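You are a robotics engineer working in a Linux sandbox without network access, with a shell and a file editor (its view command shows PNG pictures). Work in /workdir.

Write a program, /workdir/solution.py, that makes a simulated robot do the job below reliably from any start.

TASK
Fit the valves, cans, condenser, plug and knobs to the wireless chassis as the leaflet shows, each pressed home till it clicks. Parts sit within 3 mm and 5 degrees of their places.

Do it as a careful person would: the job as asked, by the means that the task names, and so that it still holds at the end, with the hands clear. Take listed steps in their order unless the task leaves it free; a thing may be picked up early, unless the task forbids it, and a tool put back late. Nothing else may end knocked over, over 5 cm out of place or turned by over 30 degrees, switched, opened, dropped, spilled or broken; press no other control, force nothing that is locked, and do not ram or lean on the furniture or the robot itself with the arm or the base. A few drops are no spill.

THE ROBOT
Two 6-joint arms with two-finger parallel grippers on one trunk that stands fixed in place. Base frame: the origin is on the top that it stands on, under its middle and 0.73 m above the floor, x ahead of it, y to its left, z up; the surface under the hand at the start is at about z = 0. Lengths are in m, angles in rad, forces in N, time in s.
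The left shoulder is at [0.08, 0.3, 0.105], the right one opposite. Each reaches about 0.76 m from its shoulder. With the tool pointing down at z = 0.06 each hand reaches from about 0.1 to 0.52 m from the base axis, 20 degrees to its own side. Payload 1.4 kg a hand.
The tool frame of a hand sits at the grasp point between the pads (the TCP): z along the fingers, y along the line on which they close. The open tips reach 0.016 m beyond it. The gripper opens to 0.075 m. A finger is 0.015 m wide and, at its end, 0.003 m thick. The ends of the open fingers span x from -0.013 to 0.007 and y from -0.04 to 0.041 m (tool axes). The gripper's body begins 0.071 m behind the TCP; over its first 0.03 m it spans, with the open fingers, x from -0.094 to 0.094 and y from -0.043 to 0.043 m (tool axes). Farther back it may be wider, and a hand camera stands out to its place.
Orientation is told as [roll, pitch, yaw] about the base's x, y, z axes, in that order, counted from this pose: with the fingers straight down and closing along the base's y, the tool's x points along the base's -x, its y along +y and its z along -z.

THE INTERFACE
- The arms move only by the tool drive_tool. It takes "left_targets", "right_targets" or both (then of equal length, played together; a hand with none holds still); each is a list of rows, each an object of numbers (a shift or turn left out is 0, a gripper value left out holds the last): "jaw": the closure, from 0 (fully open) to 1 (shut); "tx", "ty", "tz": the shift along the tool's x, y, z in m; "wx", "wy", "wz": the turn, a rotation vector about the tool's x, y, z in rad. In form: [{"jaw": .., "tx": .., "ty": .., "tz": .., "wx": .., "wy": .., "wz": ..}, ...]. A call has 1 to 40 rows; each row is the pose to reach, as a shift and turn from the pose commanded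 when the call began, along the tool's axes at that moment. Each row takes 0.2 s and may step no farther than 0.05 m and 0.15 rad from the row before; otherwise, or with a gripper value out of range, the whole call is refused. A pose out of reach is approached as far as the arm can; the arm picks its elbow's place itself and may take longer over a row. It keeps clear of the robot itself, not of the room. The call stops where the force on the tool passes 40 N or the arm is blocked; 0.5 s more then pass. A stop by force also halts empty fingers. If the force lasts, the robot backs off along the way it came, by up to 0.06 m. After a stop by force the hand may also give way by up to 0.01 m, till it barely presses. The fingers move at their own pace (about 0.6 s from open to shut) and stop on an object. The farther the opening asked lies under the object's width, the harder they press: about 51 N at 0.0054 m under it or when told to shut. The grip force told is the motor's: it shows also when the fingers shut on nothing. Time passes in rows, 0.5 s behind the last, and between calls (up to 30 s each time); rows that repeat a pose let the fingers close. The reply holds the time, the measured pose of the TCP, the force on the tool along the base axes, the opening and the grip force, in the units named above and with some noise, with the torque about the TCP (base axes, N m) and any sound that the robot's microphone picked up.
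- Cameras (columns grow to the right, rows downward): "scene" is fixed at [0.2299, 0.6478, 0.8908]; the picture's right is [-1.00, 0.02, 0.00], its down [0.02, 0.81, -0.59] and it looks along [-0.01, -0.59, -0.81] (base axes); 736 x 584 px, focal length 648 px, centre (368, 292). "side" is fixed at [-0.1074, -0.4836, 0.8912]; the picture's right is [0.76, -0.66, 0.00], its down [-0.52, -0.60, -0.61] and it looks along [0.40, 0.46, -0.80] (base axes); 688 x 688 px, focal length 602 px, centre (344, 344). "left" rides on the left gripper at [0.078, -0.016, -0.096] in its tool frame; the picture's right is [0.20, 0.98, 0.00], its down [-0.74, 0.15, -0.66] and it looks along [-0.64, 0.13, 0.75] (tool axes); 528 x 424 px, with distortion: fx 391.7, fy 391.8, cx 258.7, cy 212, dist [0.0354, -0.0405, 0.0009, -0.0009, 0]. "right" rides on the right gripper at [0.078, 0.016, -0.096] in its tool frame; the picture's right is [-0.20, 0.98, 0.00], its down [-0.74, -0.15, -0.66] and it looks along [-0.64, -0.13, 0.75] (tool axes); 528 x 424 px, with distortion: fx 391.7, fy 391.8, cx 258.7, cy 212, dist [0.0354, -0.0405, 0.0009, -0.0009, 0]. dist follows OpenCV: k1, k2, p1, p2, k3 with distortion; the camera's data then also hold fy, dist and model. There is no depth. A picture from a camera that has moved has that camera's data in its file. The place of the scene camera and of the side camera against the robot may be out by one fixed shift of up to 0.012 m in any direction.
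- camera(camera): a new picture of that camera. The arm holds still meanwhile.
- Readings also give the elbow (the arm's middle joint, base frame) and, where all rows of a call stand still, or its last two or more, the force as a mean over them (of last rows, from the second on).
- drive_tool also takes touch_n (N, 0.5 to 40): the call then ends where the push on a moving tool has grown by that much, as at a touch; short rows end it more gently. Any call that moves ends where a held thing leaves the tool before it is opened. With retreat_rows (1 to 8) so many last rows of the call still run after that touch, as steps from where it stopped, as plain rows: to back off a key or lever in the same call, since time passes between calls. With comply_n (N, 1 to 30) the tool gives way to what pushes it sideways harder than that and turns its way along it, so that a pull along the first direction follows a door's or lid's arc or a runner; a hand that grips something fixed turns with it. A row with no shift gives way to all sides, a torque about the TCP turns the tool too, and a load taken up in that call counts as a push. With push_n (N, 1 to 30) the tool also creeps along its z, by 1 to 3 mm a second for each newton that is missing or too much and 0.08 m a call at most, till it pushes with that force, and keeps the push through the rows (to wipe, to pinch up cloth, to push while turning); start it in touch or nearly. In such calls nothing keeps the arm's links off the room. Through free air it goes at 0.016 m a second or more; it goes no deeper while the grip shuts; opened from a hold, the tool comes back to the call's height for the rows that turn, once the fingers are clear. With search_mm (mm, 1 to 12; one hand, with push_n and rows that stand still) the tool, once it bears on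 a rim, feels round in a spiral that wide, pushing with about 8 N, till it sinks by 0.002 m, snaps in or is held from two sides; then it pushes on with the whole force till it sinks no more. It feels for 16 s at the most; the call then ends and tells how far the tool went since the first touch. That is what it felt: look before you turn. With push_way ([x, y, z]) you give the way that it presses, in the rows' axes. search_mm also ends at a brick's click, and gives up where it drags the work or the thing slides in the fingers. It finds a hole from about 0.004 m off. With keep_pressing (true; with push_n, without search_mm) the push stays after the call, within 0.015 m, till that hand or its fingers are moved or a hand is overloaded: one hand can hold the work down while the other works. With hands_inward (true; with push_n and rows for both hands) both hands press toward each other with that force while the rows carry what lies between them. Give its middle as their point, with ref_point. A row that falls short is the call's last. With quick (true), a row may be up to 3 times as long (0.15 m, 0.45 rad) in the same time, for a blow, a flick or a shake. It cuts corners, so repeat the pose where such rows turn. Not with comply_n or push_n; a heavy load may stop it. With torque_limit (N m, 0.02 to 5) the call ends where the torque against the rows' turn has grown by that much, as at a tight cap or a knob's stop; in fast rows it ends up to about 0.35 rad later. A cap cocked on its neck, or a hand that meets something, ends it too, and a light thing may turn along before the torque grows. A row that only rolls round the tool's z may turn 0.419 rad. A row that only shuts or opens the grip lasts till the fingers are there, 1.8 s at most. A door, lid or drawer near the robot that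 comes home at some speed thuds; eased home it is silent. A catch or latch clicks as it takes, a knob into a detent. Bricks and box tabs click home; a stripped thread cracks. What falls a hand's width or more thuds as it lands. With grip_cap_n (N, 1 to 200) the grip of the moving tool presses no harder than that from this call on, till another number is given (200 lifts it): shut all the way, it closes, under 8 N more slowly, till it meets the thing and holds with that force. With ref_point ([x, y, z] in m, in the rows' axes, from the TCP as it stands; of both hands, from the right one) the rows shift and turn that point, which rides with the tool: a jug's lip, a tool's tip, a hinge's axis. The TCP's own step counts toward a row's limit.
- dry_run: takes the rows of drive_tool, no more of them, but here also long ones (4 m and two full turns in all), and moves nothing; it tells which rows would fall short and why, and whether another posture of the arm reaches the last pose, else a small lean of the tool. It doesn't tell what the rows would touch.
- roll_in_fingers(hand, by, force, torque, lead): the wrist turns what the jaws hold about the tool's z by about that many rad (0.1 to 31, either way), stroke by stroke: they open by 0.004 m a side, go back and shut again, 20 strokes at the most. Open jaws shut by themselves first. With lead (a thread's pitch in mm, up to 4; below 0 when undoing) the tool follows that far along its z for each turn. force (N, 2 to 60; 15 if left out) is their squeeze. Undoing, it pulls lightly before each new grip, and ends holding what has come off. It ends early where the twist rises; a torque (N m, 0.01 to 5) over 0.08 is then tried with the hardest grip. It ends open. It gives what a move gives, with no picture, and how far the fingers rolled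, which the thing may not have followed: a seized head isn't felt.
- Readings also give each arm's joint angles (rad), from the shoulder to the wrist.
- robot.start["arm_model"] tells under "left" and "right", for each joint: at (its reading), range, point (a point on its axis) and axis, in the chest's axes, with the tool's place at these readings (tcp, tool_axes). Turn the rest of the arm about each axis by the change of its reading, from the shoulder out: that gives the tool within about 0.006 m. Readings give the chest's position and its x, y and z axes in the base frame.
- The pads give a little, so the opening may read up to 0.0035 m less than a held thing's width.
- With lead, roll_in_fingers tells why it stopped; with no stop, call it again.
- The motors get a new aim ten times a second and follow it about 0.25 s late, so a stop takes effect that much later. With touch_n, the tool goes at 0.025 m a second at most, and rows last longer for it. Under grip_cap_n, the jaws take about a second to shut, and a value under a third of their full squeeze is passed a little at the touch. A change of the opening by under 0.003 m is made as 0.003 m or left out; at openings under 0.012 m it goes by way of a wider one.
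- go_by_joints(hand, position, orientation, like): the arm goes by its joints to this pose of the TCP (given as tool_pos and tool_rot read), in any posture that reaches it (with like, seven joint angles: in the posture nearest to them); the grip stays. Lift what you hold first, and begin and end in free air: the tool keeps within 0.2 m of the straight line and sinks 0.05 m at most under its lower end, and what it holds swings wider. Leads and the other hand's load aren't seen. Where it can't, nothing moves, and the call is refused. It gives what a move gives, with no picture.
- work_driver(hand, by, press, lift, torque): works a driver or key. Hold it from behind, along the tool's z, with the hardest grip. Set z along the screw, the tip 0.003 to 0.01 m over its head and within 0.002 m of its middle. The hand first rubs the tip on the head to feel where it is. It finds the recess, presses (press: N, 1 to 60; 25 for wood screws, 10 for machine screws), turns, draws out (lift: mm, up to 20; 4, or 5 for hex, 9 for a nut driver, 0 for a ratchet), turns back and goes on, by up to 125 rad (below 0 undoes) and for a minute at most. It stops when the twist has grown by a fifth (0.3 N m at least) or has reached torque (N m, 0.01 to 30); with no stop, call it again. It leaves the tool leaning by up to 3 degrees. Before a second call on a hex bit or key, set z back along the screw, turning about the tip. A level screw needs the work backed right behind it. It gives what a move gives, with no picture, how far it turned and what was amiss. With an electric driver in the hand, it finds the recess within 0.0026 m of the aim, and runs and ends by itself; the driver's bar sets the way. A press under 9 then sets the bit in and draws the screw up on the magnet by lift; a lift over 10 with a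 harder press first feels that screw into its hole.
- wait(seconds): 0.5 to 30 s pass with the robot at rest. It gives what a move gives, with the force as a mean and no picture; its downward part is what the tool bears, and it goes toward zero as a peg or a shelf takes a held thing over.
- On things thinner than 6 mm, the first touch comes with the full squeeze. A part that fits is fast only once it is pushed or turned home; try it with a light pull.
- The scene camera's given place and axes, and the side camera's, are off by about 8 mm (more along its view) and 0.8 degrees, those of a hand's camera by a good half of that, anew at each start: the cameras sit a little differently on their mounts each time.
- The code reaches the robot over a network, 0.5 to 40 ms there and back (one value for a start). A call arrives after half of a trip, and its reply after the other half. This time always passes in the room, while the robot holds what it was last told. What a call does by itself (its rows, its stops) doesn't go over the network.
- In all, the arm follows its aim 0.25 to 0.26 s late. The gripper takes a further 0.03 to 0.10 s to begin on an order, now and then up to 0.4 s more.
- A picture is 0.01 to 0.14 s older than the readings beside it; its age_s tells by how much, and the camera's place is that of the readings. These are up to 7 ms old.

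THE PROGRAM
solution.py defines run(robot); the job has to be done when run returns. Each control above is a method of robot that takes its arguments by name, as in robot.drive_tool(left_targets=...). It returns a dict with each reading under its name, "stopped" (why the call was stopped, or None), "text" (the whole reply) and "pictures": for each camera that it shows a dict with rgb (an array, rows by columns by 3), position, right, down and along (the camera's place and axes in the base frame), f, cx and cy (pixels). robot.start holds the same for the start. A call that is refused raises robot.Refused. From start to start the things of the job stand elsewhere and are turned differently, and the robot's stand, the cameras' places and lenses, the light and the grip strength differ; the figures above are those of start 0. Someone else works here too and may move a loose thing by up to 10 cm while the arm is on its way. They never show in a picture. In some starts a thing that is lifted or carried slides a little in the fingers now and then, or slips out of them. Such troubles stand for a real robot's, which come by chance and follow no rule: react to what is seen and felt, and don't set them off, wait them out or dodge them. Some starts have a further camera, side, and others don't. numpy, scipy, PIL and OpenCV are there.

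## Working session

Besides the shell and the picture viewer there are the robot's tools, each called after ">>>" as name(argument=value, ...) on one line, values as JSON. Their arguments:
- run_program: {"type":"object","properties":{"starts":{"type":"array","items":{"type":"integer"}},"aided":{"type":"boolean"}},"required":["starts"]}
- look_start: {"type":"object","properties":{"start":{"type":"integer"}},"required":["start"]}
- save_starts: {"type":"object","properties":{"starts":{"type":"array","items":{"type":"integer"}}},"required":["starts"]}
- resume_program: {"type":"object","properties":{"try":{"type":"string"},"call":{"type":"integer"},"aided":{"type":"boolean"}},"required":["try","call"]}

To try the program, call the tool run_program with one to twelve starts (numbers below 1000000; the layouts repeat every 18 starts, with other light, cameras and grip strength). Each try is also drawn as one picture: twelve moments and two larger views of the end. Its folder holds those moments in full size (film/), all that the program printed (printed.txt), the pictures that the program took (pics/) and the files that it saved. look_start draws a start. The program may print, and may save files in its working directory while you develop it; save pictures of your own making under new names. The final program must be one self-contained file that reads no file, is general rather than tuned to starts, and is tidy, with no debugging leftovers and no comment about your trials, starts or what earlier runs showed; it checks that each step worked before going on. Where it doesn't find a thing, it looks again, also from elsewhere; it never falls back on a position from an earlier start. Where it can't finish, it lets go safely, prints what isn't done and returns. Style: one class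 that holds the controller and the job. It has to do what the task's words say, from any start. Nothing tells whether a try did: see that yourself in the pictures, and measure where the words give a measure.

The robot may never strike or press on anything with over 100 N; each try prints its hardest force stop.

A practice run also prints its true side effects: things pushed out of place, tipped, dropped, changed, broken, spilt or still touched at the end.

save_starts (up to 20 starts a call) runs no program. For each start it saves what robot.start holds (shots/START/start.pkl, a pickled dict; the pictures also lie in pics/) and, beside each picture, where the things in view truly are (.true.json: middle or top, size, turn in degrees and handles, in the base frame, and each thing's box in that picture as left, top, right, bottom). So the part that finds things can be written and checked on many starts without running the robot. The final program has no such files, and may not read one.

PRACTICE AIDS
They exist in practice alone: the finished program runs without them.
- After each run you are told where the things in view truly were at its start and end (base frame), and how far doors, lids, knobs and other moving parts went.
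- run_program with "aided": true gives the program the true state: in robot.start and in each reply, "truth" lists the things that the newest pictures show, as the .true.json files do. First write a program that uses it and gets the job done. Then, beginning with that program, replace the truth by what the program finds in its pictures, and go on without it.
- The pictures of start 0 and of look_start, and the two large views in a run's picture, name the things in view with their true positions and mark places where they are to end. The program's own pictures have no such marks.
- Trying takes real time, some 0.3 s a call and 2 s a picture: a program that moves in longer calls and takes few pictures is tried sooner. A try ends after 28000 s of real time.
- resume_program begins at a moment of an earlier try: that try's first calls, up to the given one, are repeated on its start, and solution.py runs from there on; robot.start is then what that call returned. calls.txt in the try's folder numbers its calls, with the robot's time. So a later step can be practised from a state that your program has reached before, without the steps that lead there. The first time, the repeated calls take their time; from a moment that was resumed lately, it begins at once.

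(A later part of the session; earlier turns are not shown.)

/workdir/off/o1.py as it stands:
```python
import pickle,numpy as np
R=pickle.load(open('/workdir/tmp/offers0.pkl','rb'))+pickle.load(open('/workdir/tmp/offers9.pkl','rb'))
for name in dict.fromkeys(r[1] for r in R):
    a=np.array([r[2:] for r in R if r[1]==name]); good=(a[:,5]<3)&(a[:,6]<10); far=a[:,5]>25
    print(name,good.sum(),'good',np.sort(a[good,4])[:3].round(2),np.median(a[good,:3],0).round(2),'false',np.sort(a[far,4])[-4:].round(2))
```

```bash
cd /workdir; cat lab/j1.py lab/dev.py; cat lab/o1.py; awk '$1+0>1380 && $1+0<1900' runs/032_start46/out.txt | cut -c1-210 | head -90
```

```text
def _sl(g): return (round(np.degrees(np.arctan2(-g[2, 0], -g[2, 2]))), round(1000 * g[2, 3]))
def _v(p): 
    v = to_vector(p); return '[%s mm | %s deg]' % (' '.join('%.1f' % x for x in 1000 * v[:3]), ' '.join('%.1f' % x for x in np.degrees(v[3:])))
class Job(Dev):
    depth = 0
    def say(self, *a): log('%6.1f %5.0f' % (self.reply['time_s'], time.time() - self.t0), 'c%d' % len(self.LOG), ' ' * self.depth, *a)
    def __init__(self, robot):
        self.t0 = time.time(); super().__init__(robot)
    def true_of(self, name, at):
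        key = name.split()[0] if 'valve' in name or 'knob' in name else name
        c = [t for t in self.truth or [] if key in t['name'] and name.split()[-1] in t['name'] and 'board' not in t['name']]
        return min(c, key=lambda t: norm(np.subtract(t['centre'], at))) if c else None
    def look(self, hand):
        v = super().look(hand); return v
    def see_part(self, view, part, pose, pivot, spread, depth, jumps=()):
        self.seen = Record(pose=pose, rating=-1, count=0)
        try: seen = super().see_part(view, part, pose, pivot, spread, depth, jumps)
        finally:
            b = self.seen; m = shift(z=part.shape.length / 2); t = self.true_of(part.name, (b.pose @ m)[:3, 3])
            self.VIEWS[view.index].setdefault('seen', []).append((part.name, pose, b.pose))
            self.say('see v%d %s rating %.2f n %d moved' % (view.index, part.name, b.rating, b.count), _v(inverse(pivot) @ b.pose @ inverse(pose) @ pivot), 'tilt %.1f' % np.degrees(np.arccos(b.pose[2, 2])),
                     t and ('T', np.round(1000 * ((b.pose @ m)[:3, 3] - t['centre'])).astype(int).tolist(), t.get('tilt')))
        return seen
    def see_chassis(self, view):
        p = super().see_chassis(view); self.VIEWS[view.index]['chassis'] = p
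        self.say('chassis off', _v(inverse(self.chassis.pose) @ p)); return p
    def see_seat(self, hand, seat, depth):
        goal, view = super().see_seat(hand, seat, depth); self.say('part against seat', _v(inverse(goal) @ self.arms[hand].part.pose), self.true_seat(self.arms[hand].part)); return goal, view
    def settle(self, hand, tool, *a, **k):
        arm = self.arms[hand]; point = inverse(arm.grip) if arm.part else np.eye(4); self.settling = True
        n = len(self.LOG); before = _v(inverse(tool @ point) @ self.tool(hand) @ point)
        try: super().settle(hand, tool, *a, **k)
        finally: self.settling = False
        self.say('settle', before, '->', _v(inverse(tool @ point) @ self.tool(hand) @ point), len(self.LOG) - n)
    def nudge(self, hand, steps=np.zeros(6), force=0.0):
        before = self.tool(hand); r = super().nudge(hand, steps, force); arm = self.arms[hand]
        if not getattr(self, 'settling', 0): self.say('nudge F', force, ''.join('-0+'[int(x) + 1] for x in np.sign(steps)), 'went', np.round(1000 * (self.tool(hand) - before)[:3, 3], 1), arm.part and 'z %.1f' % (1000 * arm.part.pose[2, 3]), self.reply[hand + '_force'])
        return r
    def see_seated(self, view, part, goal, height):
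        r = super().see_seated(view, part, goal, height); self.say('STANCE', part.name, 'held' if part.hand else 'free', _v(r), 'tilt %.1f' % np.degrees(np.arccos(r[2, 2])), self.true_seat(part)); return r
    def let_go(self, hand, part):
        super().let_go(hand, part)
        if self.leaving:
            self.look(hand); self.say('FINAL', part.name, self.true_seat(part))
    leaving = False
    def leave(self, *a):
        self.leaving = True
        try: super().leave(*a)
        finally: self.leaving = False
    def true_seat(self, part):
        ch = [t for t in self.robot.start.get('truth') or [] if 'chassis' in t['name']]; ch = [t for t in self.truth or [] if 'chassis' in t['name']] or ch
        t = self.true_of(part.name, (part.pose @ shift(z=part.shape.length / 2))[:3, 3])
        if not ch or not t: return ''
        at = place(inverse(shift(*ch[0]['centre'][:2]) @ turn('z', np.radians(ch[0]['yaw']))), np.array([t['centre']]))[0]
        st = min(STEPS, key=lambda s: norm(s.seat[:2, 3] - at[:2]))
        return 'TRUE', np.round(1000 * (at - st.seat[:3, 3] - (0, 0, part.shape.length / 2)), 1).tolist(), t.get('tilt'), t['foot_top_z'][0], round((t['yaw'] - ch[0]['yaw']) % 360)
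    def set_jaws(self, hand, opening):
        super().set_jaws(hand, opening); self.say('jaws', hand, '%.1f -> %.1f' % (1000 * opening, 1000 * self.arms[hand].opening), self.reply[hand + '_finger_force'])
    def plan(self, part, step=None):
        P = super().plan(part, step); g = inverse(part.pose) @ P.tool
        self.say('plan', part.name, P.hand, 'put' if P.put is not None else 'pass' if P.passing else 'ASIDE', 'cost %.1f' % P.cost, _sl(g), 'w %.1f' % (1000 * P.width), P.passing and _sl(P.passing.second)); return P
    def fit_part(self, *a, **k):
        self.fitted = super().fit_part(*a, **k); return self.fitted
    def accept(self, part, found, views):
        old = part.pose; super().accept(part, found, views); m = shift(z=part.shape.length / 2)
        self.say('accept', part.name, 'rating %.2f' % found.rating, (part.pose @ m)[:3, 3], 'tilt %.0f' % np.degrees(np.arccos(part.pose[2, 2])), 'votes %.1f' % part.votes, '' if old is None else 'moved %.1f' % (1000 * norm((part.pose @ m - old @ m)[:3, 3])))
    def lose(self, part):
        self.say('LOSE', part.name, part.hand); super().lose(part)
    def attempt(self, work, *arguments):
        def logged(*a):
            try: work(*a)
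            except Exception as e:
                self.say('TROUBLE', repr(e), ' < '.join('%s:%d' % (f.name, f.lineno) for f in traceback.extract_tb(e.__traceback__)[::-1] if f.name not in ('traced', 'logged')))
                self.troubles = getattr(self, 'troubles', 0) + 1
                if self.troubles > MOST_TROUBLES: raise SystemError('enough')
                raise
        if work == self.recover:
            try: logged()
            except (Trouble, ValueError, self.robot.Refused): pass
        else: super().attempt(logged, *arguments)
        self.save()
def _trace(name):
    def traced(self, *a, **k):
        self.say(name.upper(), *[x if isinstance(x, str) else x.name for x in a if isinstance(x, str) or hasattr(x, 'name')]); self.depth += 1
        try: return getattr(super(Job, self), name)(*a, **k)
        finally: self.depth -= 1
    setattr(Job, name, traced)
for _n in 'work_on survey_table learn_arm find_parts inspect seek pick take pass_on set_aside put_in feel_rim lower set_upright force_till_heard recover back_out find_chassis_again clear_way shove_clear move_aside'.split():
    if hasattr(Assembler, _n): _trace(_n)
MOST_TROUBLES = 16
ORDER = {}
def run(robot):
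    J = Job(robot)
    import os
    n = int(os.getcwd().split('start')[-1].split('_')[0])
    if n in ORDER: STEPS[:] = [STEPS[k] for k in ORDER[n]]; J.undone = list(STEPS)
    try: J.do_job()
    except SystemError: print('gave up')
    except Exception: log(traceback.format_exc()); print(traceback.format_exc()[-600:])
    finally: J.say('END', [s.name for s in J.undone], {h: a.friction.round(2).tolist() for h, a in J.arms.items()}); J.save()


import builtins, pickle, time, traceback, copy
np.set_printoptions(precision=4, suppress=True, linewidth=220)
_out = open('out.txt', 'w')
def log(*a): builtins.print(*a, file=_out, flush=True)
ALL_STEPS = list(STEPS)
class Dev(Assembler):
    def __init__(self, robot):
        self.LOG, self.VIEWS, self.truth = [], [], robot.start.get('truth')
        super().__init__(robot)
    def note(self, reply):
        super().note(reply)
        self.LOG.append(({h: (a.aim, a.joints) for h, a in self.arms.items()}, {k: v for k, v in reply.items() if k not in ('pictures', 'text', 'arm_model')}))
        if reply['stopped'] or 'out of reach' in reply['text']: log('  !!', reply['time_s'], [l for l in reply['text'].split('\n') if 'stop' in l or 'reach' in l])
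        if reply.get('heard'): log('  heard', reply['time_s'], reply['heard'])
    def look(self, hand):
        robot = self.robot; got = {}
        class Spy:
            def camera(_, **kw):
                got.update(robot.camera(**kw)); return got
        self.robot = Spy()
        try: view = super().look(hand)
        finally: self.robot = robot
        self.truth = got.get('truth'); view.index = len(self.VIEWS)
        self.VIEWS.append(dict(hand=hand, postures=view.postures, picture={k: v for k, v in got['pictures'][hand].items() if k != 'rgb'}, truth=self.truth, time=self.reply['time_s'],
                               errors={h: a.errors for h, a in self.arms.items()}, grips={h: (a.part.name, a.grip) for h, a in self.arms.items() if a.part},
                               done=[k for k, s in enumerate(ALL_STEPS) if not any(s is u for u in self.undone) and any(s is u for u in STEPS)], fixtures={k: f.pose for k, f in self.fixtures.items()}, parts=[(p.name, p.pose, p.hand) for p in self.parts]))
        return view
    def save(self):
        pickle.dump(dict(log=self.LOG, views=self.VIEWS, errors={h: a.errors for h, a in self.arms.items()}, mounts={h: a.mount for h, a in self.arms.items()},
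                         fixtures={k: f.pose for k, f in self.fixtures.items()}, sightings=[vars(s) for s in self.sightings], truth=self.robot.start.get('truth'),
                         extra=getattr(self, 'extra', None)), open('log.pkl', 'wb'))
ORDER = {1:[8,9,10],12:[8,10,0],7:[8,11,2],10:[8,3]}
1383.7  1611 c635      settle [-2.4 3.6 0.9 mm | -0.4 0.2 0.2 deg] -> [0.2 0.6 -0.8 mm | -0.7 0.2 0.2 deg] 5
1384.9  1612 c636      nudge F 0.0 0+0000 went [ 0.2  0.3 -0.4] z 56.1 [-1.7, -2.6, 0.5]
1386.0  1614 c637      nudge F 0.0 0-+-00 went [-1.5 -2.1 -3.7] z 52.4 [3.2, 4.6, 2.4]
1387.2  1616 c638      nudge F 0.0 0+0-00 went [ 0.5 -0.  -0. ] z 52.4 [-1.5, -1.7, 3.5]
1388.3  1618 c639     nudge F 6 000000 went [-0.4 -0.4 -0.2] z 52.2 [0.5, -0.6, 5.3]
1388.3  1618 c639     see v177 fat glass valve rating 0.97 n 170 moved [-0.0 0.1 0.1 mm | 0.1 -0.1 -0.1 deg] tilt 0.4 ('T', [13, 0, 0], 1)
1388.3  1618 c639     chassis off [0.3 0.4 -0.3 mm | 0.0 0.1 -0.1 deg]
1388.3  1618 c639     part against seat [3.7 -2.9 10.3 mm | -0.1 -0.4 0.3 deg] ('TRUE', [3.0, 4.6, 10.0], 1, 0.052, 279)
1388.3  1618 c639     see v177 fat glass valve rating 0.97 n 170 moved [-0.0 -0.0 -0.0 mm | -0.1 0.1 -0.0 deg] tilt 0.3 ('T', [13, 0, 0], 1)
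1388.3  1618 c639     see v177 fat glass valve rating 0.97 n 169 moved [-0.0 -0.0 -0.0 mm | -0.0 0.0 -0.0 deg] tilt 0.3 ('T', [13, 0, 0], 1)
1389.6  1620 c640     nudge F 0.0 000000 went [-0.2 -0.2  0.9] z 52.4 [-0.6, -2.2, -0.1]
1390.9  1623 c641    see v178 fat glass valve rating 0.97 n 169 moved [0.0 0.0 0.0 mm | 0.1 -0.1 -0.0 deg] tilt 0.2 ('T', [13, 0, 0], 0)
1390.9  1623 c641    chassis off [-0.7 0.4 0.7 mm | 0.0 0.2 -0.0 deg]
1390.9  1623 c641    part against seat [1.5 -1.4 15.2 mm | -0.1 -0.1 -0.4 deg] ('TRUE', [1.1, 2.5, 15.0], 0, 0.057, 279)
1390.9  1623 c641    LOWER right
1394.5  1628 c644     settle [1.5 -1.5 2.2 mm | -0.1 -0.1 -0.4 deg] -> [-0.3 -0.1 -0.3 mm | 0.0 0.4 0.1 deg] 3
1395.6  1629 c645     nudge F 0.0 0+000- went [ 0.3 -0.3 -3. ] z 52.0 [-2.2, -0.9, 0.4]
1396.7  1631 c646     nudge F 0.0 0-+-0+ went [-0.7 -1.1 -1.7] z 50.3 [4.8, 2.9, 2.1]
1397.8  1632 c647     nudge F 0.0 0+0-0+ went [ 0.  -0.1 -0.4] z 49.9 [-2.0, -2.4, 2.7]
1399.0  1634 c648     nudge F 0.0 00+-0+ went [-0.1 -0.1 -1.5] z 48.4 [2.1, 2.4, 7.1]
1400.1  1636 c649    nudge F 6 000000 went [-0.3 -0.3 -0.2] z 48.2 [-1.5, -1.8, 3.7]
1400.1  1636 c649    SET_UPRIGHT right fat glass valve
1400.1  1636 c649     see v179 fat glass valve rating 0.97 n 140 moved [0.0 -0.0 0.0 mm | -0.0 0.1 -0.0 deg] tilt 0.4 ('T', [13, -1, -1], 1)
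1400.1  1636 c649     chassis off [0.7 1.0 -0.0 mm | 0.1 0.1 -0.2 deg]
1400.1  1636 c649     part against seat [-0.4 -0.3 6.4 mm | 0.1 0.4 0.1 deg] ('TRUE', [0.2, 1.4, 7.0], 1, 0.048, 279)
1400.1  1636 c649     see v179 fat glass valve rating 0.97 n 157 moved [-0.2 -0.1 0.4 mm | 0.9 -0.6 0.0 deg] tilt 1.1 ('T', [13, -1, 0], 1)
1400.1  1636 c649     STANCE fat glass valve held [-0.2 -0.1 6.9 mm | 1.0 -0.2 -0.0 deg] tilt 1.0 ('TRUE', [0.2, 1.4, 7.0], 1, 0.048, 279)
1400.1  1636 c649    FORCE_TILL_HEARD right
1401.4  1638 c650     nudge F 11 000000 went [-0.3 -0.6 -0.2] z 48.1 [-0.6, 0.2, 8.0]
1402.5  1639 c651     nudge F 15 000000 went [-0.2 -0.8 -1.7] z 46.4 [1.0, 1.2, 12.5]
1403.7  1641 c652     nudge F 18 000000 went [-0.5  0.1 -1.1] z 45.2 [0.1, 0.9, 15.4]
1404.8  1643 c653     nudge F 21 000000 went [-0.1 -0.1 -0.9] z 44.3 [0.7, -0.1, 18.3]
1405.9  1644 c654     nudge F 24 000000 went [-1.2 -0.6 -4.3] z 40.1 [-0.7, -0.5, 20.4]
1407.9  1647 c655     nudge F 0.0 000000 went [1.6 2.3 1.6] z 41.7 [-0.7, -2.0, 0.4]
1407.9  1648 c655    chassis off [-0.1 0.5 0.5 mm | 0.2 0.0 0.0 deg]
1407.9  1648 c655    see v180 fat glass valve rating 0.97 n 142 moved [-0.2 -0.0 0.1 mm | 0.8 -0.6 0.0 deg] tilt 0.4 ('T', [13, 0, 1], 0)
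1407.9  1648 c655    STANCE fat glass valve held [-0.2 -0.0 0.1 mm | 0.4 0.2 -0.0 deg] tilt 0.4 ('TRUE', [0.2, -0.7, 0.0], 0, 0.042, 278)
1409.5  1649 c656    jaws right 58.0 -> 57.5 0.1
1409.5  1650 c656    FINAL fat glass valve ('TRUE', [0.2, -0.7, 0.0], 0, 0.042, 278)
1409.5  1650 c656    BACK_OUT right
1412.2  1651 c657  WORK_ON plug
1412.2  1651 c657   INSPECT plug
1430.6  1664 c662    accept plug rating 0.93 [ 0.3083 -0.2675  0.0168] tilt 89 votes 0.0 moved 0.5
1430.6  1665 c662    accept brown knob rating 0.90 [ 0.296  -0.2247  0.0202] tilt 1 votes 0.0 moved 0.7
1430.6  1668 c662   plan plug right pass cost 4.4 (-90, 14) w 28.0 (10, 34)
1430.6  1668 c662   PICK plug
1430.6  1668 c662    TAKE right plug
1434.9  1670 c663     jaws right 46.0 -> 45.5 0.0
1436.8  1672 c664     see v185 plug rating 0.99 n 96 moved [0.0 -0.1 -1.7 mm | 0.8 -0.7 1.1 deg] tilt 88.4 ('T', [11, -1, 0], 90)
1438.0  1673 c665     settle [1.7 -2.5 -0.3 mm | -1.2 -0.9 -1.0 deg] -> [0.1 0.5 1.3 mm | -0.3 -0.1 -0.2 deg] 1
1439.6  1673 c666     settle [-0.0 0.9 1.0 mm | -0.4 0.1 0.1 deg] -> [-0.0 0.9 1.0 mm | -0.4 0.1 0.1 deg] 0
1439.6  1674 c666     see v186 plug rating 0.99 n 102 moved [0.8 1.2 0.9 mm | 0.6 -0.0 1.6 deg] tilt 88.4 ('T', [12, -2, -1], 90)
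1439.6  1674 c666     settle [-1.3 -0.4 0.6 mm | -2.0 0.1 -0.3 deg] -> [-1.3 -0.4 0.6 mm | -2.0 0.1 -0.3 deg] 0
1441.2  1675 c667     settle [0.6 0.9 0.8 mm | -0.2 0.1 0.0 deg] -> [0.6 0.9 0.8 mm | -0.2 0.1 0.0 deg] 0
1445.0  1680 c670     settle [0.8 1.2 -1.0 mm | -0.6 0.2 0.1 deg] -> [0.2 1.2 -1.0 mm | -0.5 0.2 0.0 deg] 2
1446.5  1683 c671     jaws right 0.0 -> 27.3 57.4
1448.9  1686 c673    BACK_OUT right
1448.9  1687 c673    see v187 plug rating 0.93 n 97 moved [0.3 1.0 -0.7 mm | -0.1 -0.7 -0.8 deg] tilt 89.0 ('T', [12, -1, -1], 90)
1448.9  1688 c673   plan plug right pass cost 3.1 (-91, 14) w 28.8 (10, 34)
1448.9  1688 c673   PASS_ON plug
1456.9  1696 c675    see v188 plug rating 0.96 n 97 moved [0.4 -0.0 -0.5 mm | 0.3 -0.7 0.7 deg] tilt 64.7 ('T', [14, 0, -1], 65)
1456.9  1696 c675    TAKE left plug
1458.5  1698 c676     jaws left 32.0 -> 31.7 0.0
1465.6  1705 c678     see v189 plug rating 0.96 n 53 moved [-1.1 0.0 0.1 mm | -0.0 1.8 1.0 deg] tilt 65.9 ('T', [14, -2, -2], 65)
1465.6  1705 c678     settle [0.4 0.2 -2.7 mm | 1.6 -0.2 0.4 deg] -> [0.4 0.2 -2.7 mm | 1.6 -0.2 0.4 deg] 0
1468.8  1708 c680     settle [-1.9 -1.8 2.6 mm | 0.6 0.0 0.3 deg] -> [-0.2 -0.0 0.0 mm | -0.3 -0.3 -0.0 deg] 1
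1468.8  1709 c680     see v190 plug rating 0.95 n 59 moved [0.4 0.8 0.7 mm | -0.2 1.1 0.4 deg] tilt 66.8 ('T', [13, -3, -3], 65)
1468.8  1709 c680     settle [0.8 -0.0 0.5 mm | 0.9 -0.5 0.1 deg] -> [0.8 -0.0 0.5 mm | 0.9 -0.5 0.1 deg] 0
1471.5  1711 c682     settle [-1.3 -2.4 -0.1 mm | 0.5 -0.1 0.5 deg] -> [-0.3 -0.3 -0.5 mm | -0.1 0.1 0.1 deg] 1
1474.3  1714 c684     settle [-2.2 -1.6 0.3 mm | 0.2 0.0 0.3 deg] -> [0.8 0.1 -0.6 mm | -0.3 0.9 -0.2 deg] 1
1475.8  1716 c685     jaws left 0.0 -> 13.8 56.9
1477.8  1717 c687    jaws right 46.5 -> 46.0 0.0
1480.1  1720 c688    BACK_OUT right
1484.5  1725 c689    see v191 plug rating 0.89 n 52 moved [2.9 0.8 1.0 mm | -0.9 -8.8 -0.2 deg] tilt 61.2 ('T', [13, -3, -5], 66)
1484.5  1725 c689   plan plug left put cost 1.2 (0, 35) w 14.5 None
1484.5  1725 c689   PUT_IN plug plug
1491.4  1734 c691    see v192 plug rating 0.99 n 55 moved [0.4 0.5 -0.7 mm | 0.3 -0.1 -0.3 deg] tilt 0.4 ('T', [13, -1, -3], 9)
1491.4  1734 c691    chassis off [-1.2 -0.8 0.4 mm | 0.3 0.3 0.3 deg]
1491.4  1734 c691    part against seat [0.3 -0.6 34.7 mm | -0.1 -0.5 -0.4 deg] ('TRUE', [-3.4, -2.2, 37.0], 9, 0.076, 358)
1491.4  1734 c691    settle [0.5 -0.5 0.0 mm | -0.1 -0.5 -0.4 deg] -> [0.5 -0.5 0.0 mm | -0.1 -0.5 -0.4 deg] 0
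1496.5  1742 c695    settle [1.5 -0.8 -1.2 mm | -0.3 0.0 0.0 deg] -> [0.8 -0.9 -0.7 mm | -0.2 0.1 -0.4 deg] 3
1496.5  1742 c695    FEEL_RIM left plug
1496.5  1743 c695     see v193 plug rating 0.99 n 56 moved [0.4 0.0 -0.4 mm | 0.1 -0.5 -0.3 deg] tilt 0.3 ('T', [14, -2, -2], 9)
1496.5  1743 c695     chassis off [-0.3 0.3 0.1 mm | 0.4 0.1 0.1 deg]
1496.5  1743 c695     part against seat [1.4 -1.8 17.5 mm | 0.1 -0.1 0.1 deg] ('TRUE', [-4.3, -3.3, 19.0], 9, 0.058, 358)
1496.5  1743 c695     LOWER left
1502.3  1752 c700      settle [6.4 -0.9 2.5 mm | 0.1 -0.1 0.1 deg] -> [0.7 -0.2 -0.3 mm | -0.1 -0.4 -0.0 deg] 5
1503.5  1754 c701      nudge F 0.0 0+0-+- went [ 2.  -2.8 -1.1] z 54.1 [-1.3, 0.0, 2.0]
1504.7  1755 c702      nudge F 0.0 0++0-+ went [-1.9  3.3 -4.5] z 49.6 [-0.5, 0.7, 3.6]
1505.8  1757 c703      nudge F 0.0 0-+-00 went [-0.5  0.4  0.1] z 49.7 [2.1, -5.9, 3.3]
```

```bash
cd /workdir; awk '$1+0>1505 && $1+0<2200' runs/032_start46/out.txt | grep -E "plug|against|TROUBLE|LOSE|SET_ASIDE" | grep -v "SET_UPRIGHT" | cut -c1-170 | awk 'NR<20 || NR>95' | head -110
```

```text
1508.1  1761 c705     see v194 plug rating 1.00 n 56 moved [0.0 -0.0 -0.3 mm | -0.2 0.5 0.0 deg] tilt 0.9 ('T', [12, -2, -2], 9)
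1508.1  1761 c705     part against seat [-5.2 -3.5 9.2 mm | -0.4 0.5 0.5 deg] ('TRUE', [-5.7, 3.6, 11.0], 9, 0.05, 359)
1508.1  1761 c705     see v194 plug rating 0.99 n 55 moved [0.1 -0.1 0.1 mm | -0.1 -0.3 -0.1 deg] tilt 0.9 ('T', [12, -2, -2], 9)
1508.1  1761 c705     see v194 plug rating 1.00 n 56 moved [0.2 0.0 0.2 mm | -0.0 -1.4 -0.1 deg] tilt 1.5 ('T', [12, -2, -2], 9)
1510.9  1765 c707    see v195 plug rating 0.99 n 57 moved [-0.1 0.0 -0.0 mm | -0.1 0.3 -0.2 deg] tilt 0.6 ('T', [12, -1, -2], 10)
1510.9  1765 c707    part against seat [2.1 1.0 14.9 mm | -0.1 -0.1 0.2 deg] ('TRUE', [-0.3, -4.1, 16.0], 10, 0.054, 358)
1521.2  1781 c716     see v196 plug rating 0.99 n 57 moved [0.1 0.0 0.1 mm | 0.1 -0.4 -0.1 deg] tilt 0.7 ('T', [14, -1, -1], 10)
1521.2  1781 c716     part against seat [1.7 -0.5 10.4 mm | 0.4 0.1 0.2 deg] ('TRUE', [-2.3, -3.2, 11.0], 10, 0.05, 358)
1523.8  1786 c718    see v197 plug rating 1.00 n 56 moved [0.0 0.1 0.0 mm | -0.1 -0.1 -0.1 deg] tilt 0.8 ('T', [13, -1, -2], 11)
1523.8  1786 c718    part against seat [2.7 0.5 14.6 mm | -0.2 0.0 -0.2 deg] ('TRUE', [-1.3, -4.1, 16.0], 11, 0.054, 358)
1533.0  1799 c726     see v198 plug rating 1.00 n 57 moved [-0.2 -0.0 -0.1 mm | -0.1 0.5 0.1 deg] tilt 1.1 ('T', [12, -2, -2], 11)
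1533.0  1799 c726     part against seat [-1.4 1.3 10.3 mm | -0.4 0.5 -0.2 deg] ('TRUE', [0.6, 1.9, 11.0], 11, 0.05, 359)
1535.5  1803 c728    see v199 plug rating 0.99 n 57 moved [-0.0 -0.0 -0.0 mm | -0.1 0.2 -0.0 deg] tilt 0.7 ('T', [14, 0, -1], 10)
1535.5  1803 c728    part against seat [1.1 -0.9 16.2 mm | -0.4 0.2 -0.5 deg] ('TRUE', [-1.2, -1.2, 17.0], 10, 0.056, 358)
1546.0  1819 c737     see v200 plug rating 0.99 n 57 moved [0.0 -0.1 0.0 mm | -0.1 -0.3 0.1 deg] tilt 0.9 ('T', [12, -2, -2], 9)
1546.0  1819 c737     part against seat [0.6 -1.0 10.4 mm | 0.7 0.3 -0.1 deg] ('TRUE', [-3.4, -2.2, 11.0], 9, 0.05, 358)
1548.6  1824 c739    see v201 plug rating 0.99 n 57 moved [0.1 0.0 0.0 mm | 0.0 -0.0 0.1 deg] tilt 0.3 ('T', [13, -1, -2], 10)
1548.6  1824 c739    part against seat [1.2 -0.1 15.3 mm | 0.0 -0.2 0.1 deg] ('TRUE', [-2.3, -3.2, 16.0], 10, 0.055, 358)
1554.4  1833 c744     see v202 plug rating 0.99 n 57 moved [-0.1 -0.0 -0.1 mm | -0.0 0.4 -0.0 deg] tilt 0.5 ('T', [13, -1, -2], 10)
1729.3  2098 c889    part against seat [0.9 -0.7 16.5 mm | 0.0 -0.2 -0.3 deg] ('TRUE', [-1.2, -0.2, 17.0], 10, 0.056, 359)
1739.6  2112 c898     see v234 plug rating 0.99 n 56 moved [0.0 -0.0 0.0 mm | 0.0 -0.1 0.0 deg] tilt 0.7 ('T', [13, -1, -2], 10)
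1739.6  2112 c898     part against seat [0.7 -2.9 10.4 mm | -0.1 0.2 -0.1 deg] ('TRUE', [-3.2, -0.4, 11.0], 10, 0.05, 359)
1742.2  2116 c900    see v235 plug rating 0.99 n 56 moved [-0.0 0.0 -0.0 mm | -0.0 0.0 0.0 deg] tilt 0.4 ('T', [13, -1, -2], 10)
1742.2  2116 c900    part against seat [-1.1 -0.7 14.6 mm | -0.1 -0.1 0.4 deg] ('TRUE', [-1.4, 1.8, 16.0], 10, 0.054, 359)
1749.1  2126 c906     see v236 plug rating 0.99 n 56 moved [-0.0 -0.0 -0.0 mm | 0.0 0.2 0.0 deg] tilt 0.5 ('T', [13, -1, -2], 11)
1749.1  2126 c906     part against seat [1.0 -0.9 10.5 mm | -0.3 -0.4 -0.2 deg] ('TRUE', [-1.2, -0.2, 11.0], 11, 0.05, 359)
1751.7  2130 c908  TROUBLE Trouble("the plug didn't click") put_in:1989 < work_on:2041
1756.2  2136 c912  WORK_ON plug
1756.2  2136 c912   SET_ASIDE plug
1767.2  2147 c915    see v237 plug rating 0.97 n 57 moved [0.1 -0.0 0.0 mm | -0.3 -0.5 -0.0 deg] tilt 1.0 ('T', [13, 1, -1], 10)
1779.5  2158 c924   INSPECT plug
1791.6  2167 c928    LOSE plug None
1791.6  2167 c928   SEEK plug
1828.9  2191 c938     accept plug rating 0.90 [0.4246 0.151  0.0077] tilt 93 votes 0.0 
1828.9  2191 c938  WORK_ON plug
1828.9  2191 c938   INSPECT plug
1847.1  2204 c943    accept plug rating 0.90 [0.4254 0.1517 0.0073] tilt 92 votes 0.0 moved 1.1
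1847.1  2206 c943   plan plug left pass cost 5.2 (-90, 14) w 28.0 (20, 30)
1847.1  2206 c943   PICK plug
1847.1  2206 c943    TAKE left plug
1853.8  2211 c945     LOSE plug None
1853.8  2211 c945     see v249 plug rating 0.39 n 101 moved [3.3 -1.9 7.4 mm | -3.6 0.6 1.9 deg] tilt 92.2 ('T', [-30, -87, -3], 90)
1853.8  2211 c945  TROUBLE Trouble("the plug isn't where it was") see_part:1572 < see_part:2138 < see_loose:1752 < take:1761 < pick:1803 < work_on:2037
1858.8  2214 c949  WORK_ON plug
1858.8  2214 c949   SEEK plug
1889.7  2238 c957     accept plug rating 0.89 [0.4612 0.2402 0.0071] tilt 88 votes 0.0 
1889.7  2238 c957  WORK_ON plug
1889.7  2238 c957   INSPECT plug
1905.9  2250 c961    accept plug rating 0.94 [0.4632 0.2407 0.0069] tilt 91 votes 0.0 moved 2.1
1905.9  2253 c961   plan plug left pass cost 6.7 (-90, 17) w 28.0 (20, 34)
1905.9  2253 c961   CLEAR_WAY plug
1905.9  2254 c961   PICK plug
1905.9  2254 c961    TAKE left plug
1913.2  2259 c963     see v258 plug rating 0.98 n 99 moved [-0.0 0.8 -0.6 mm | -0.2 0.1 -0.2 deg] tilt 90.9 ('T', [16, -1, 0], 90)
1918.3  2263 c967     see v259 plug rating 0.98 n 107 moved [0.1 -1.1 0.1 mm | -0.0 0.5 -0.2 deg] tilt 91.4 ('T', [16, 0, 0], 90)
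1928.8  2272 c975    see v260 plug rating 0.99 n 99 moved [0.3 1.0 -0.9 mm | 0.0 0.6 -0.0 deg] tilt 90.3 ('T', [16, -1, -1], 90)
1928.8  2273 c975   plan plug left pass cost 3.2 (-90, 18) w 28.5 (20, 34)
1928.8  2273 c975   PASS_ON plug
1933.7  2278 c976    see v261 plug rating 0.99 n 102 moved [0.4 0.1 -0.7 mm | 0.1 0.3 -0.2 deg] tilt 66.1 ('T', [12, 1, 1], 66)
1933.7  2278 c976    TAKE right plug
1939.3  2285 c978     see v262 plug rating 0.94 n 54 moved [3.6 -1.1 -0.1 mm | -0.5 -3.7 -1.1 deg] tilt 62.9 ('T', [11, 0, -2], 66)
1943.2  2289 c981     see v263 plug rating 0.94 n 59 moved [0.9 1.0 0.9 mm | 0.7 -3.0 -0.9 deg] tilt 61.0 ('T', [12, -3, -2], 66)
1957.5  2302 c989    see v264 plug rating 0.97 n 62 moved [-0.5 1.1 0.0 mm | -0.3 -0.2 0.1 deg] tilt 61.2 ('T', [11, -1, 0], 62)
1957.5  2302 c989   plan plug right put cost 0.6 (19, 33) w 14.5 None
1957.5  2302 c989   PUT_IN plug plug
1964.8  2311 c991    see v265 plug rating 1.00 n 62 moved [-0.1 0.1 0.2 mm | 0.2 -0.3 0.1 deg] tilt 0.4 ('T', [13, 2, 1], 1)
1964.8  2311 c991    part against seat [-0.2 -0.2 34.6 mm | -0.0 -0.3 -0.2 deg] ('TRUE', [0.7, 0.9, 34.0], 1, 0.075, 0)
1967.7  2315 c993    FEEL_RIM right plug
1967.7  2316 c993     see v266 plug rating 1.00 n 63 moved [0.0 0.0 0.3 mm | 0.2 -0.9 -0.1 deg] tilt 1.1 ('T', [12, 1, 0], 1)
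1967.7  2316 c993     part against seat [2.1 0.7 16.5 mm | 0.6 -0.6 -0.3 deg] ('TRUE', [-0.5, 2.8, 16.0], 1, 0.057, 0)
1976.9  2330 c1001     see v267 plug rating 0.99 n 62 moved [-0.2 -0.0 0.0 mm | 0.0 0.7 0.2 deg] tilt 0.9 ('T', [13, 0, 0], 1)
1976.9  2330 c1001     part against seat [-4.7 0.5 10.4 mm | -1.1 0.1 0.0 deg] ('TRUE', [-1.0, -3.2, 10.0], 1, 0.051, 0)
1976.9  2330 c1001     see v267 plug rating 0.99 n 56 moved [0.2 -0.1 0.1 mm | 0.0 -1.2 0.1 deg] tilt 0.3 ('T', [13, 1, -1], 1)
1976.9  2330 c1001     see v267 plug rating 0.99 n 58 moved [-0.0 0.0 -0.0 mm | 0.0 0.3 0.0 deg] tilt 0.1 ('T', [13, 0, -1], 1)
1979.5  2335 c1003    see v268 plug rating 1.00 n 60 moved [-0.0 -0.0 -0.0 mm | -0.2 -0.0 -0.1 deg] tilt 0.2 ('T', [13, 2, 0], 1)
1979.5  2335 c1003    part against seat [1.8 -0.2 15.0 mm | -0.0 0.2 -0.3 deg] ('TRUE', [1.5, 3.0, 15.0], 1, 0.056, 0)
1989.8  2351 c1012     see v269 plug rating 0.99 n 55 moved [-0.0 0.0 -0.0 mm | 0.2 0.1 -0.2 deg] tilt 0.1 ('T', [13, 2, 0], 1)
1989.8  2351 c1012     part against seat [-0.2 0.2 7.4 mm | -0.0 0.1 0.1 deg] ('TRUE', [0.7, 0.9, 7.0], 1, 0.048, 0)
1989.8  2351 c1012     see v269 plug rating 0.99 n 58 moved [-0.1 0.0 0.1 mm | -0.4 -0.4 -0.0 deg] tilt 0.6 ('T', [13, 1, 0], 1)
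1989.8  2351 c1012     STANCE plug held [-0.1 0.0 7.4 mm | -0.4 -0.3 -0.0 deg] tilt 0.5 ('TRUE', [0.7, 0.9, 7.0], 1, 0.048, 0)
1997.5  2365 c1018    see v270 plug rating 1.00 n 48 moved [-0.1 0.0 0.2 mm | 0.0 -0.2 0.0 deg] tilt 0.8 ('T', [13, 1, 0], 1)
1997.5  2365 c1018    STANCE plug held [-0.1 0.0 0.2 mm | -0.8 0.1 0.0 deg] tilt 0.8 ('TRUE', [0.7, 0.9, 0.0], 1, 0.041, 0)
1999.2  2368 c1019    FINAL plug ('TRUE', [0.7, 0.9, 0.0], 1, 0.041, 0)
2067.7  2433 c1042    part against seat [-2.2 1.5 38.0 mm | 0.4 0.2 -0.1 deg] ('TRUE', [1.3, -1.7, 38.0], 0, 0.083, 358)
2071.7  2437 c1045     part against seat [0.7 -1.7 20.2 mm | -0.0 0.2 0.9 deg] ('TRUE', [-0.8, 0.1, 20.0], 1, 0.066, 359)
2077.5  2446 c1050     part against seat [1.7 5.5 13.6 mm | 0.3 0.3 0.0 deg] ('TRUE', [-0.3, -6.9, 13.0], 1, 0.059, 357)
2080.3  2451 c1052    part against seat [-0.4 0.3 17.8 mm | -0.1 0.1 -0.1 deg] ('TRUE', [1.3, -1.7, 18.0], 1, 0.064, 357)
2090.7  2466 c1061     part against seat [0.7 -0.3 1.9 mm | 0.9 -0.0 0.1 deg] ('TRUE', [0.3, -0.8, 1.0], 1, 0.047, 357)
2157.6  2534 c1086    part against seat [0.7 -3.7 46.9 mm | -0.3 0.4 0.2 deg] ('TRUE', [2.2, 2.6, 46.0], 0, 0.092, 259)
2165.1  2542 c1092     part against seat [1.3 0.1 19.5 mm | 0.1 0.6 0.2 deg] ('TRUE', [-0.6, 0.4, 19.0], 0, 0.065, 259)
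2175.4  2559 c1101     part against seat [-2.7 3.2 13.7 mm | 0.0 0.0 0.2 deg] ('TRUE', [-1.3, -4.7, 13.0], 1, 0.059, 259)
2178.0  2563 c1103    part against seat [0.7 -1.3 17.5 mm | -0.4 0.0 0.1 deg] ('TRUE', [1.3, 1.5, 18.0], 1, 0.064, 259)
2188.3  2579 c1112     part against seat [0.2 0.2 1.4 mm | -0.7 0.8 0.6 deg] ('TRUE', [0.4, -0.6, 1.0], 1, 0.047, 259)
```

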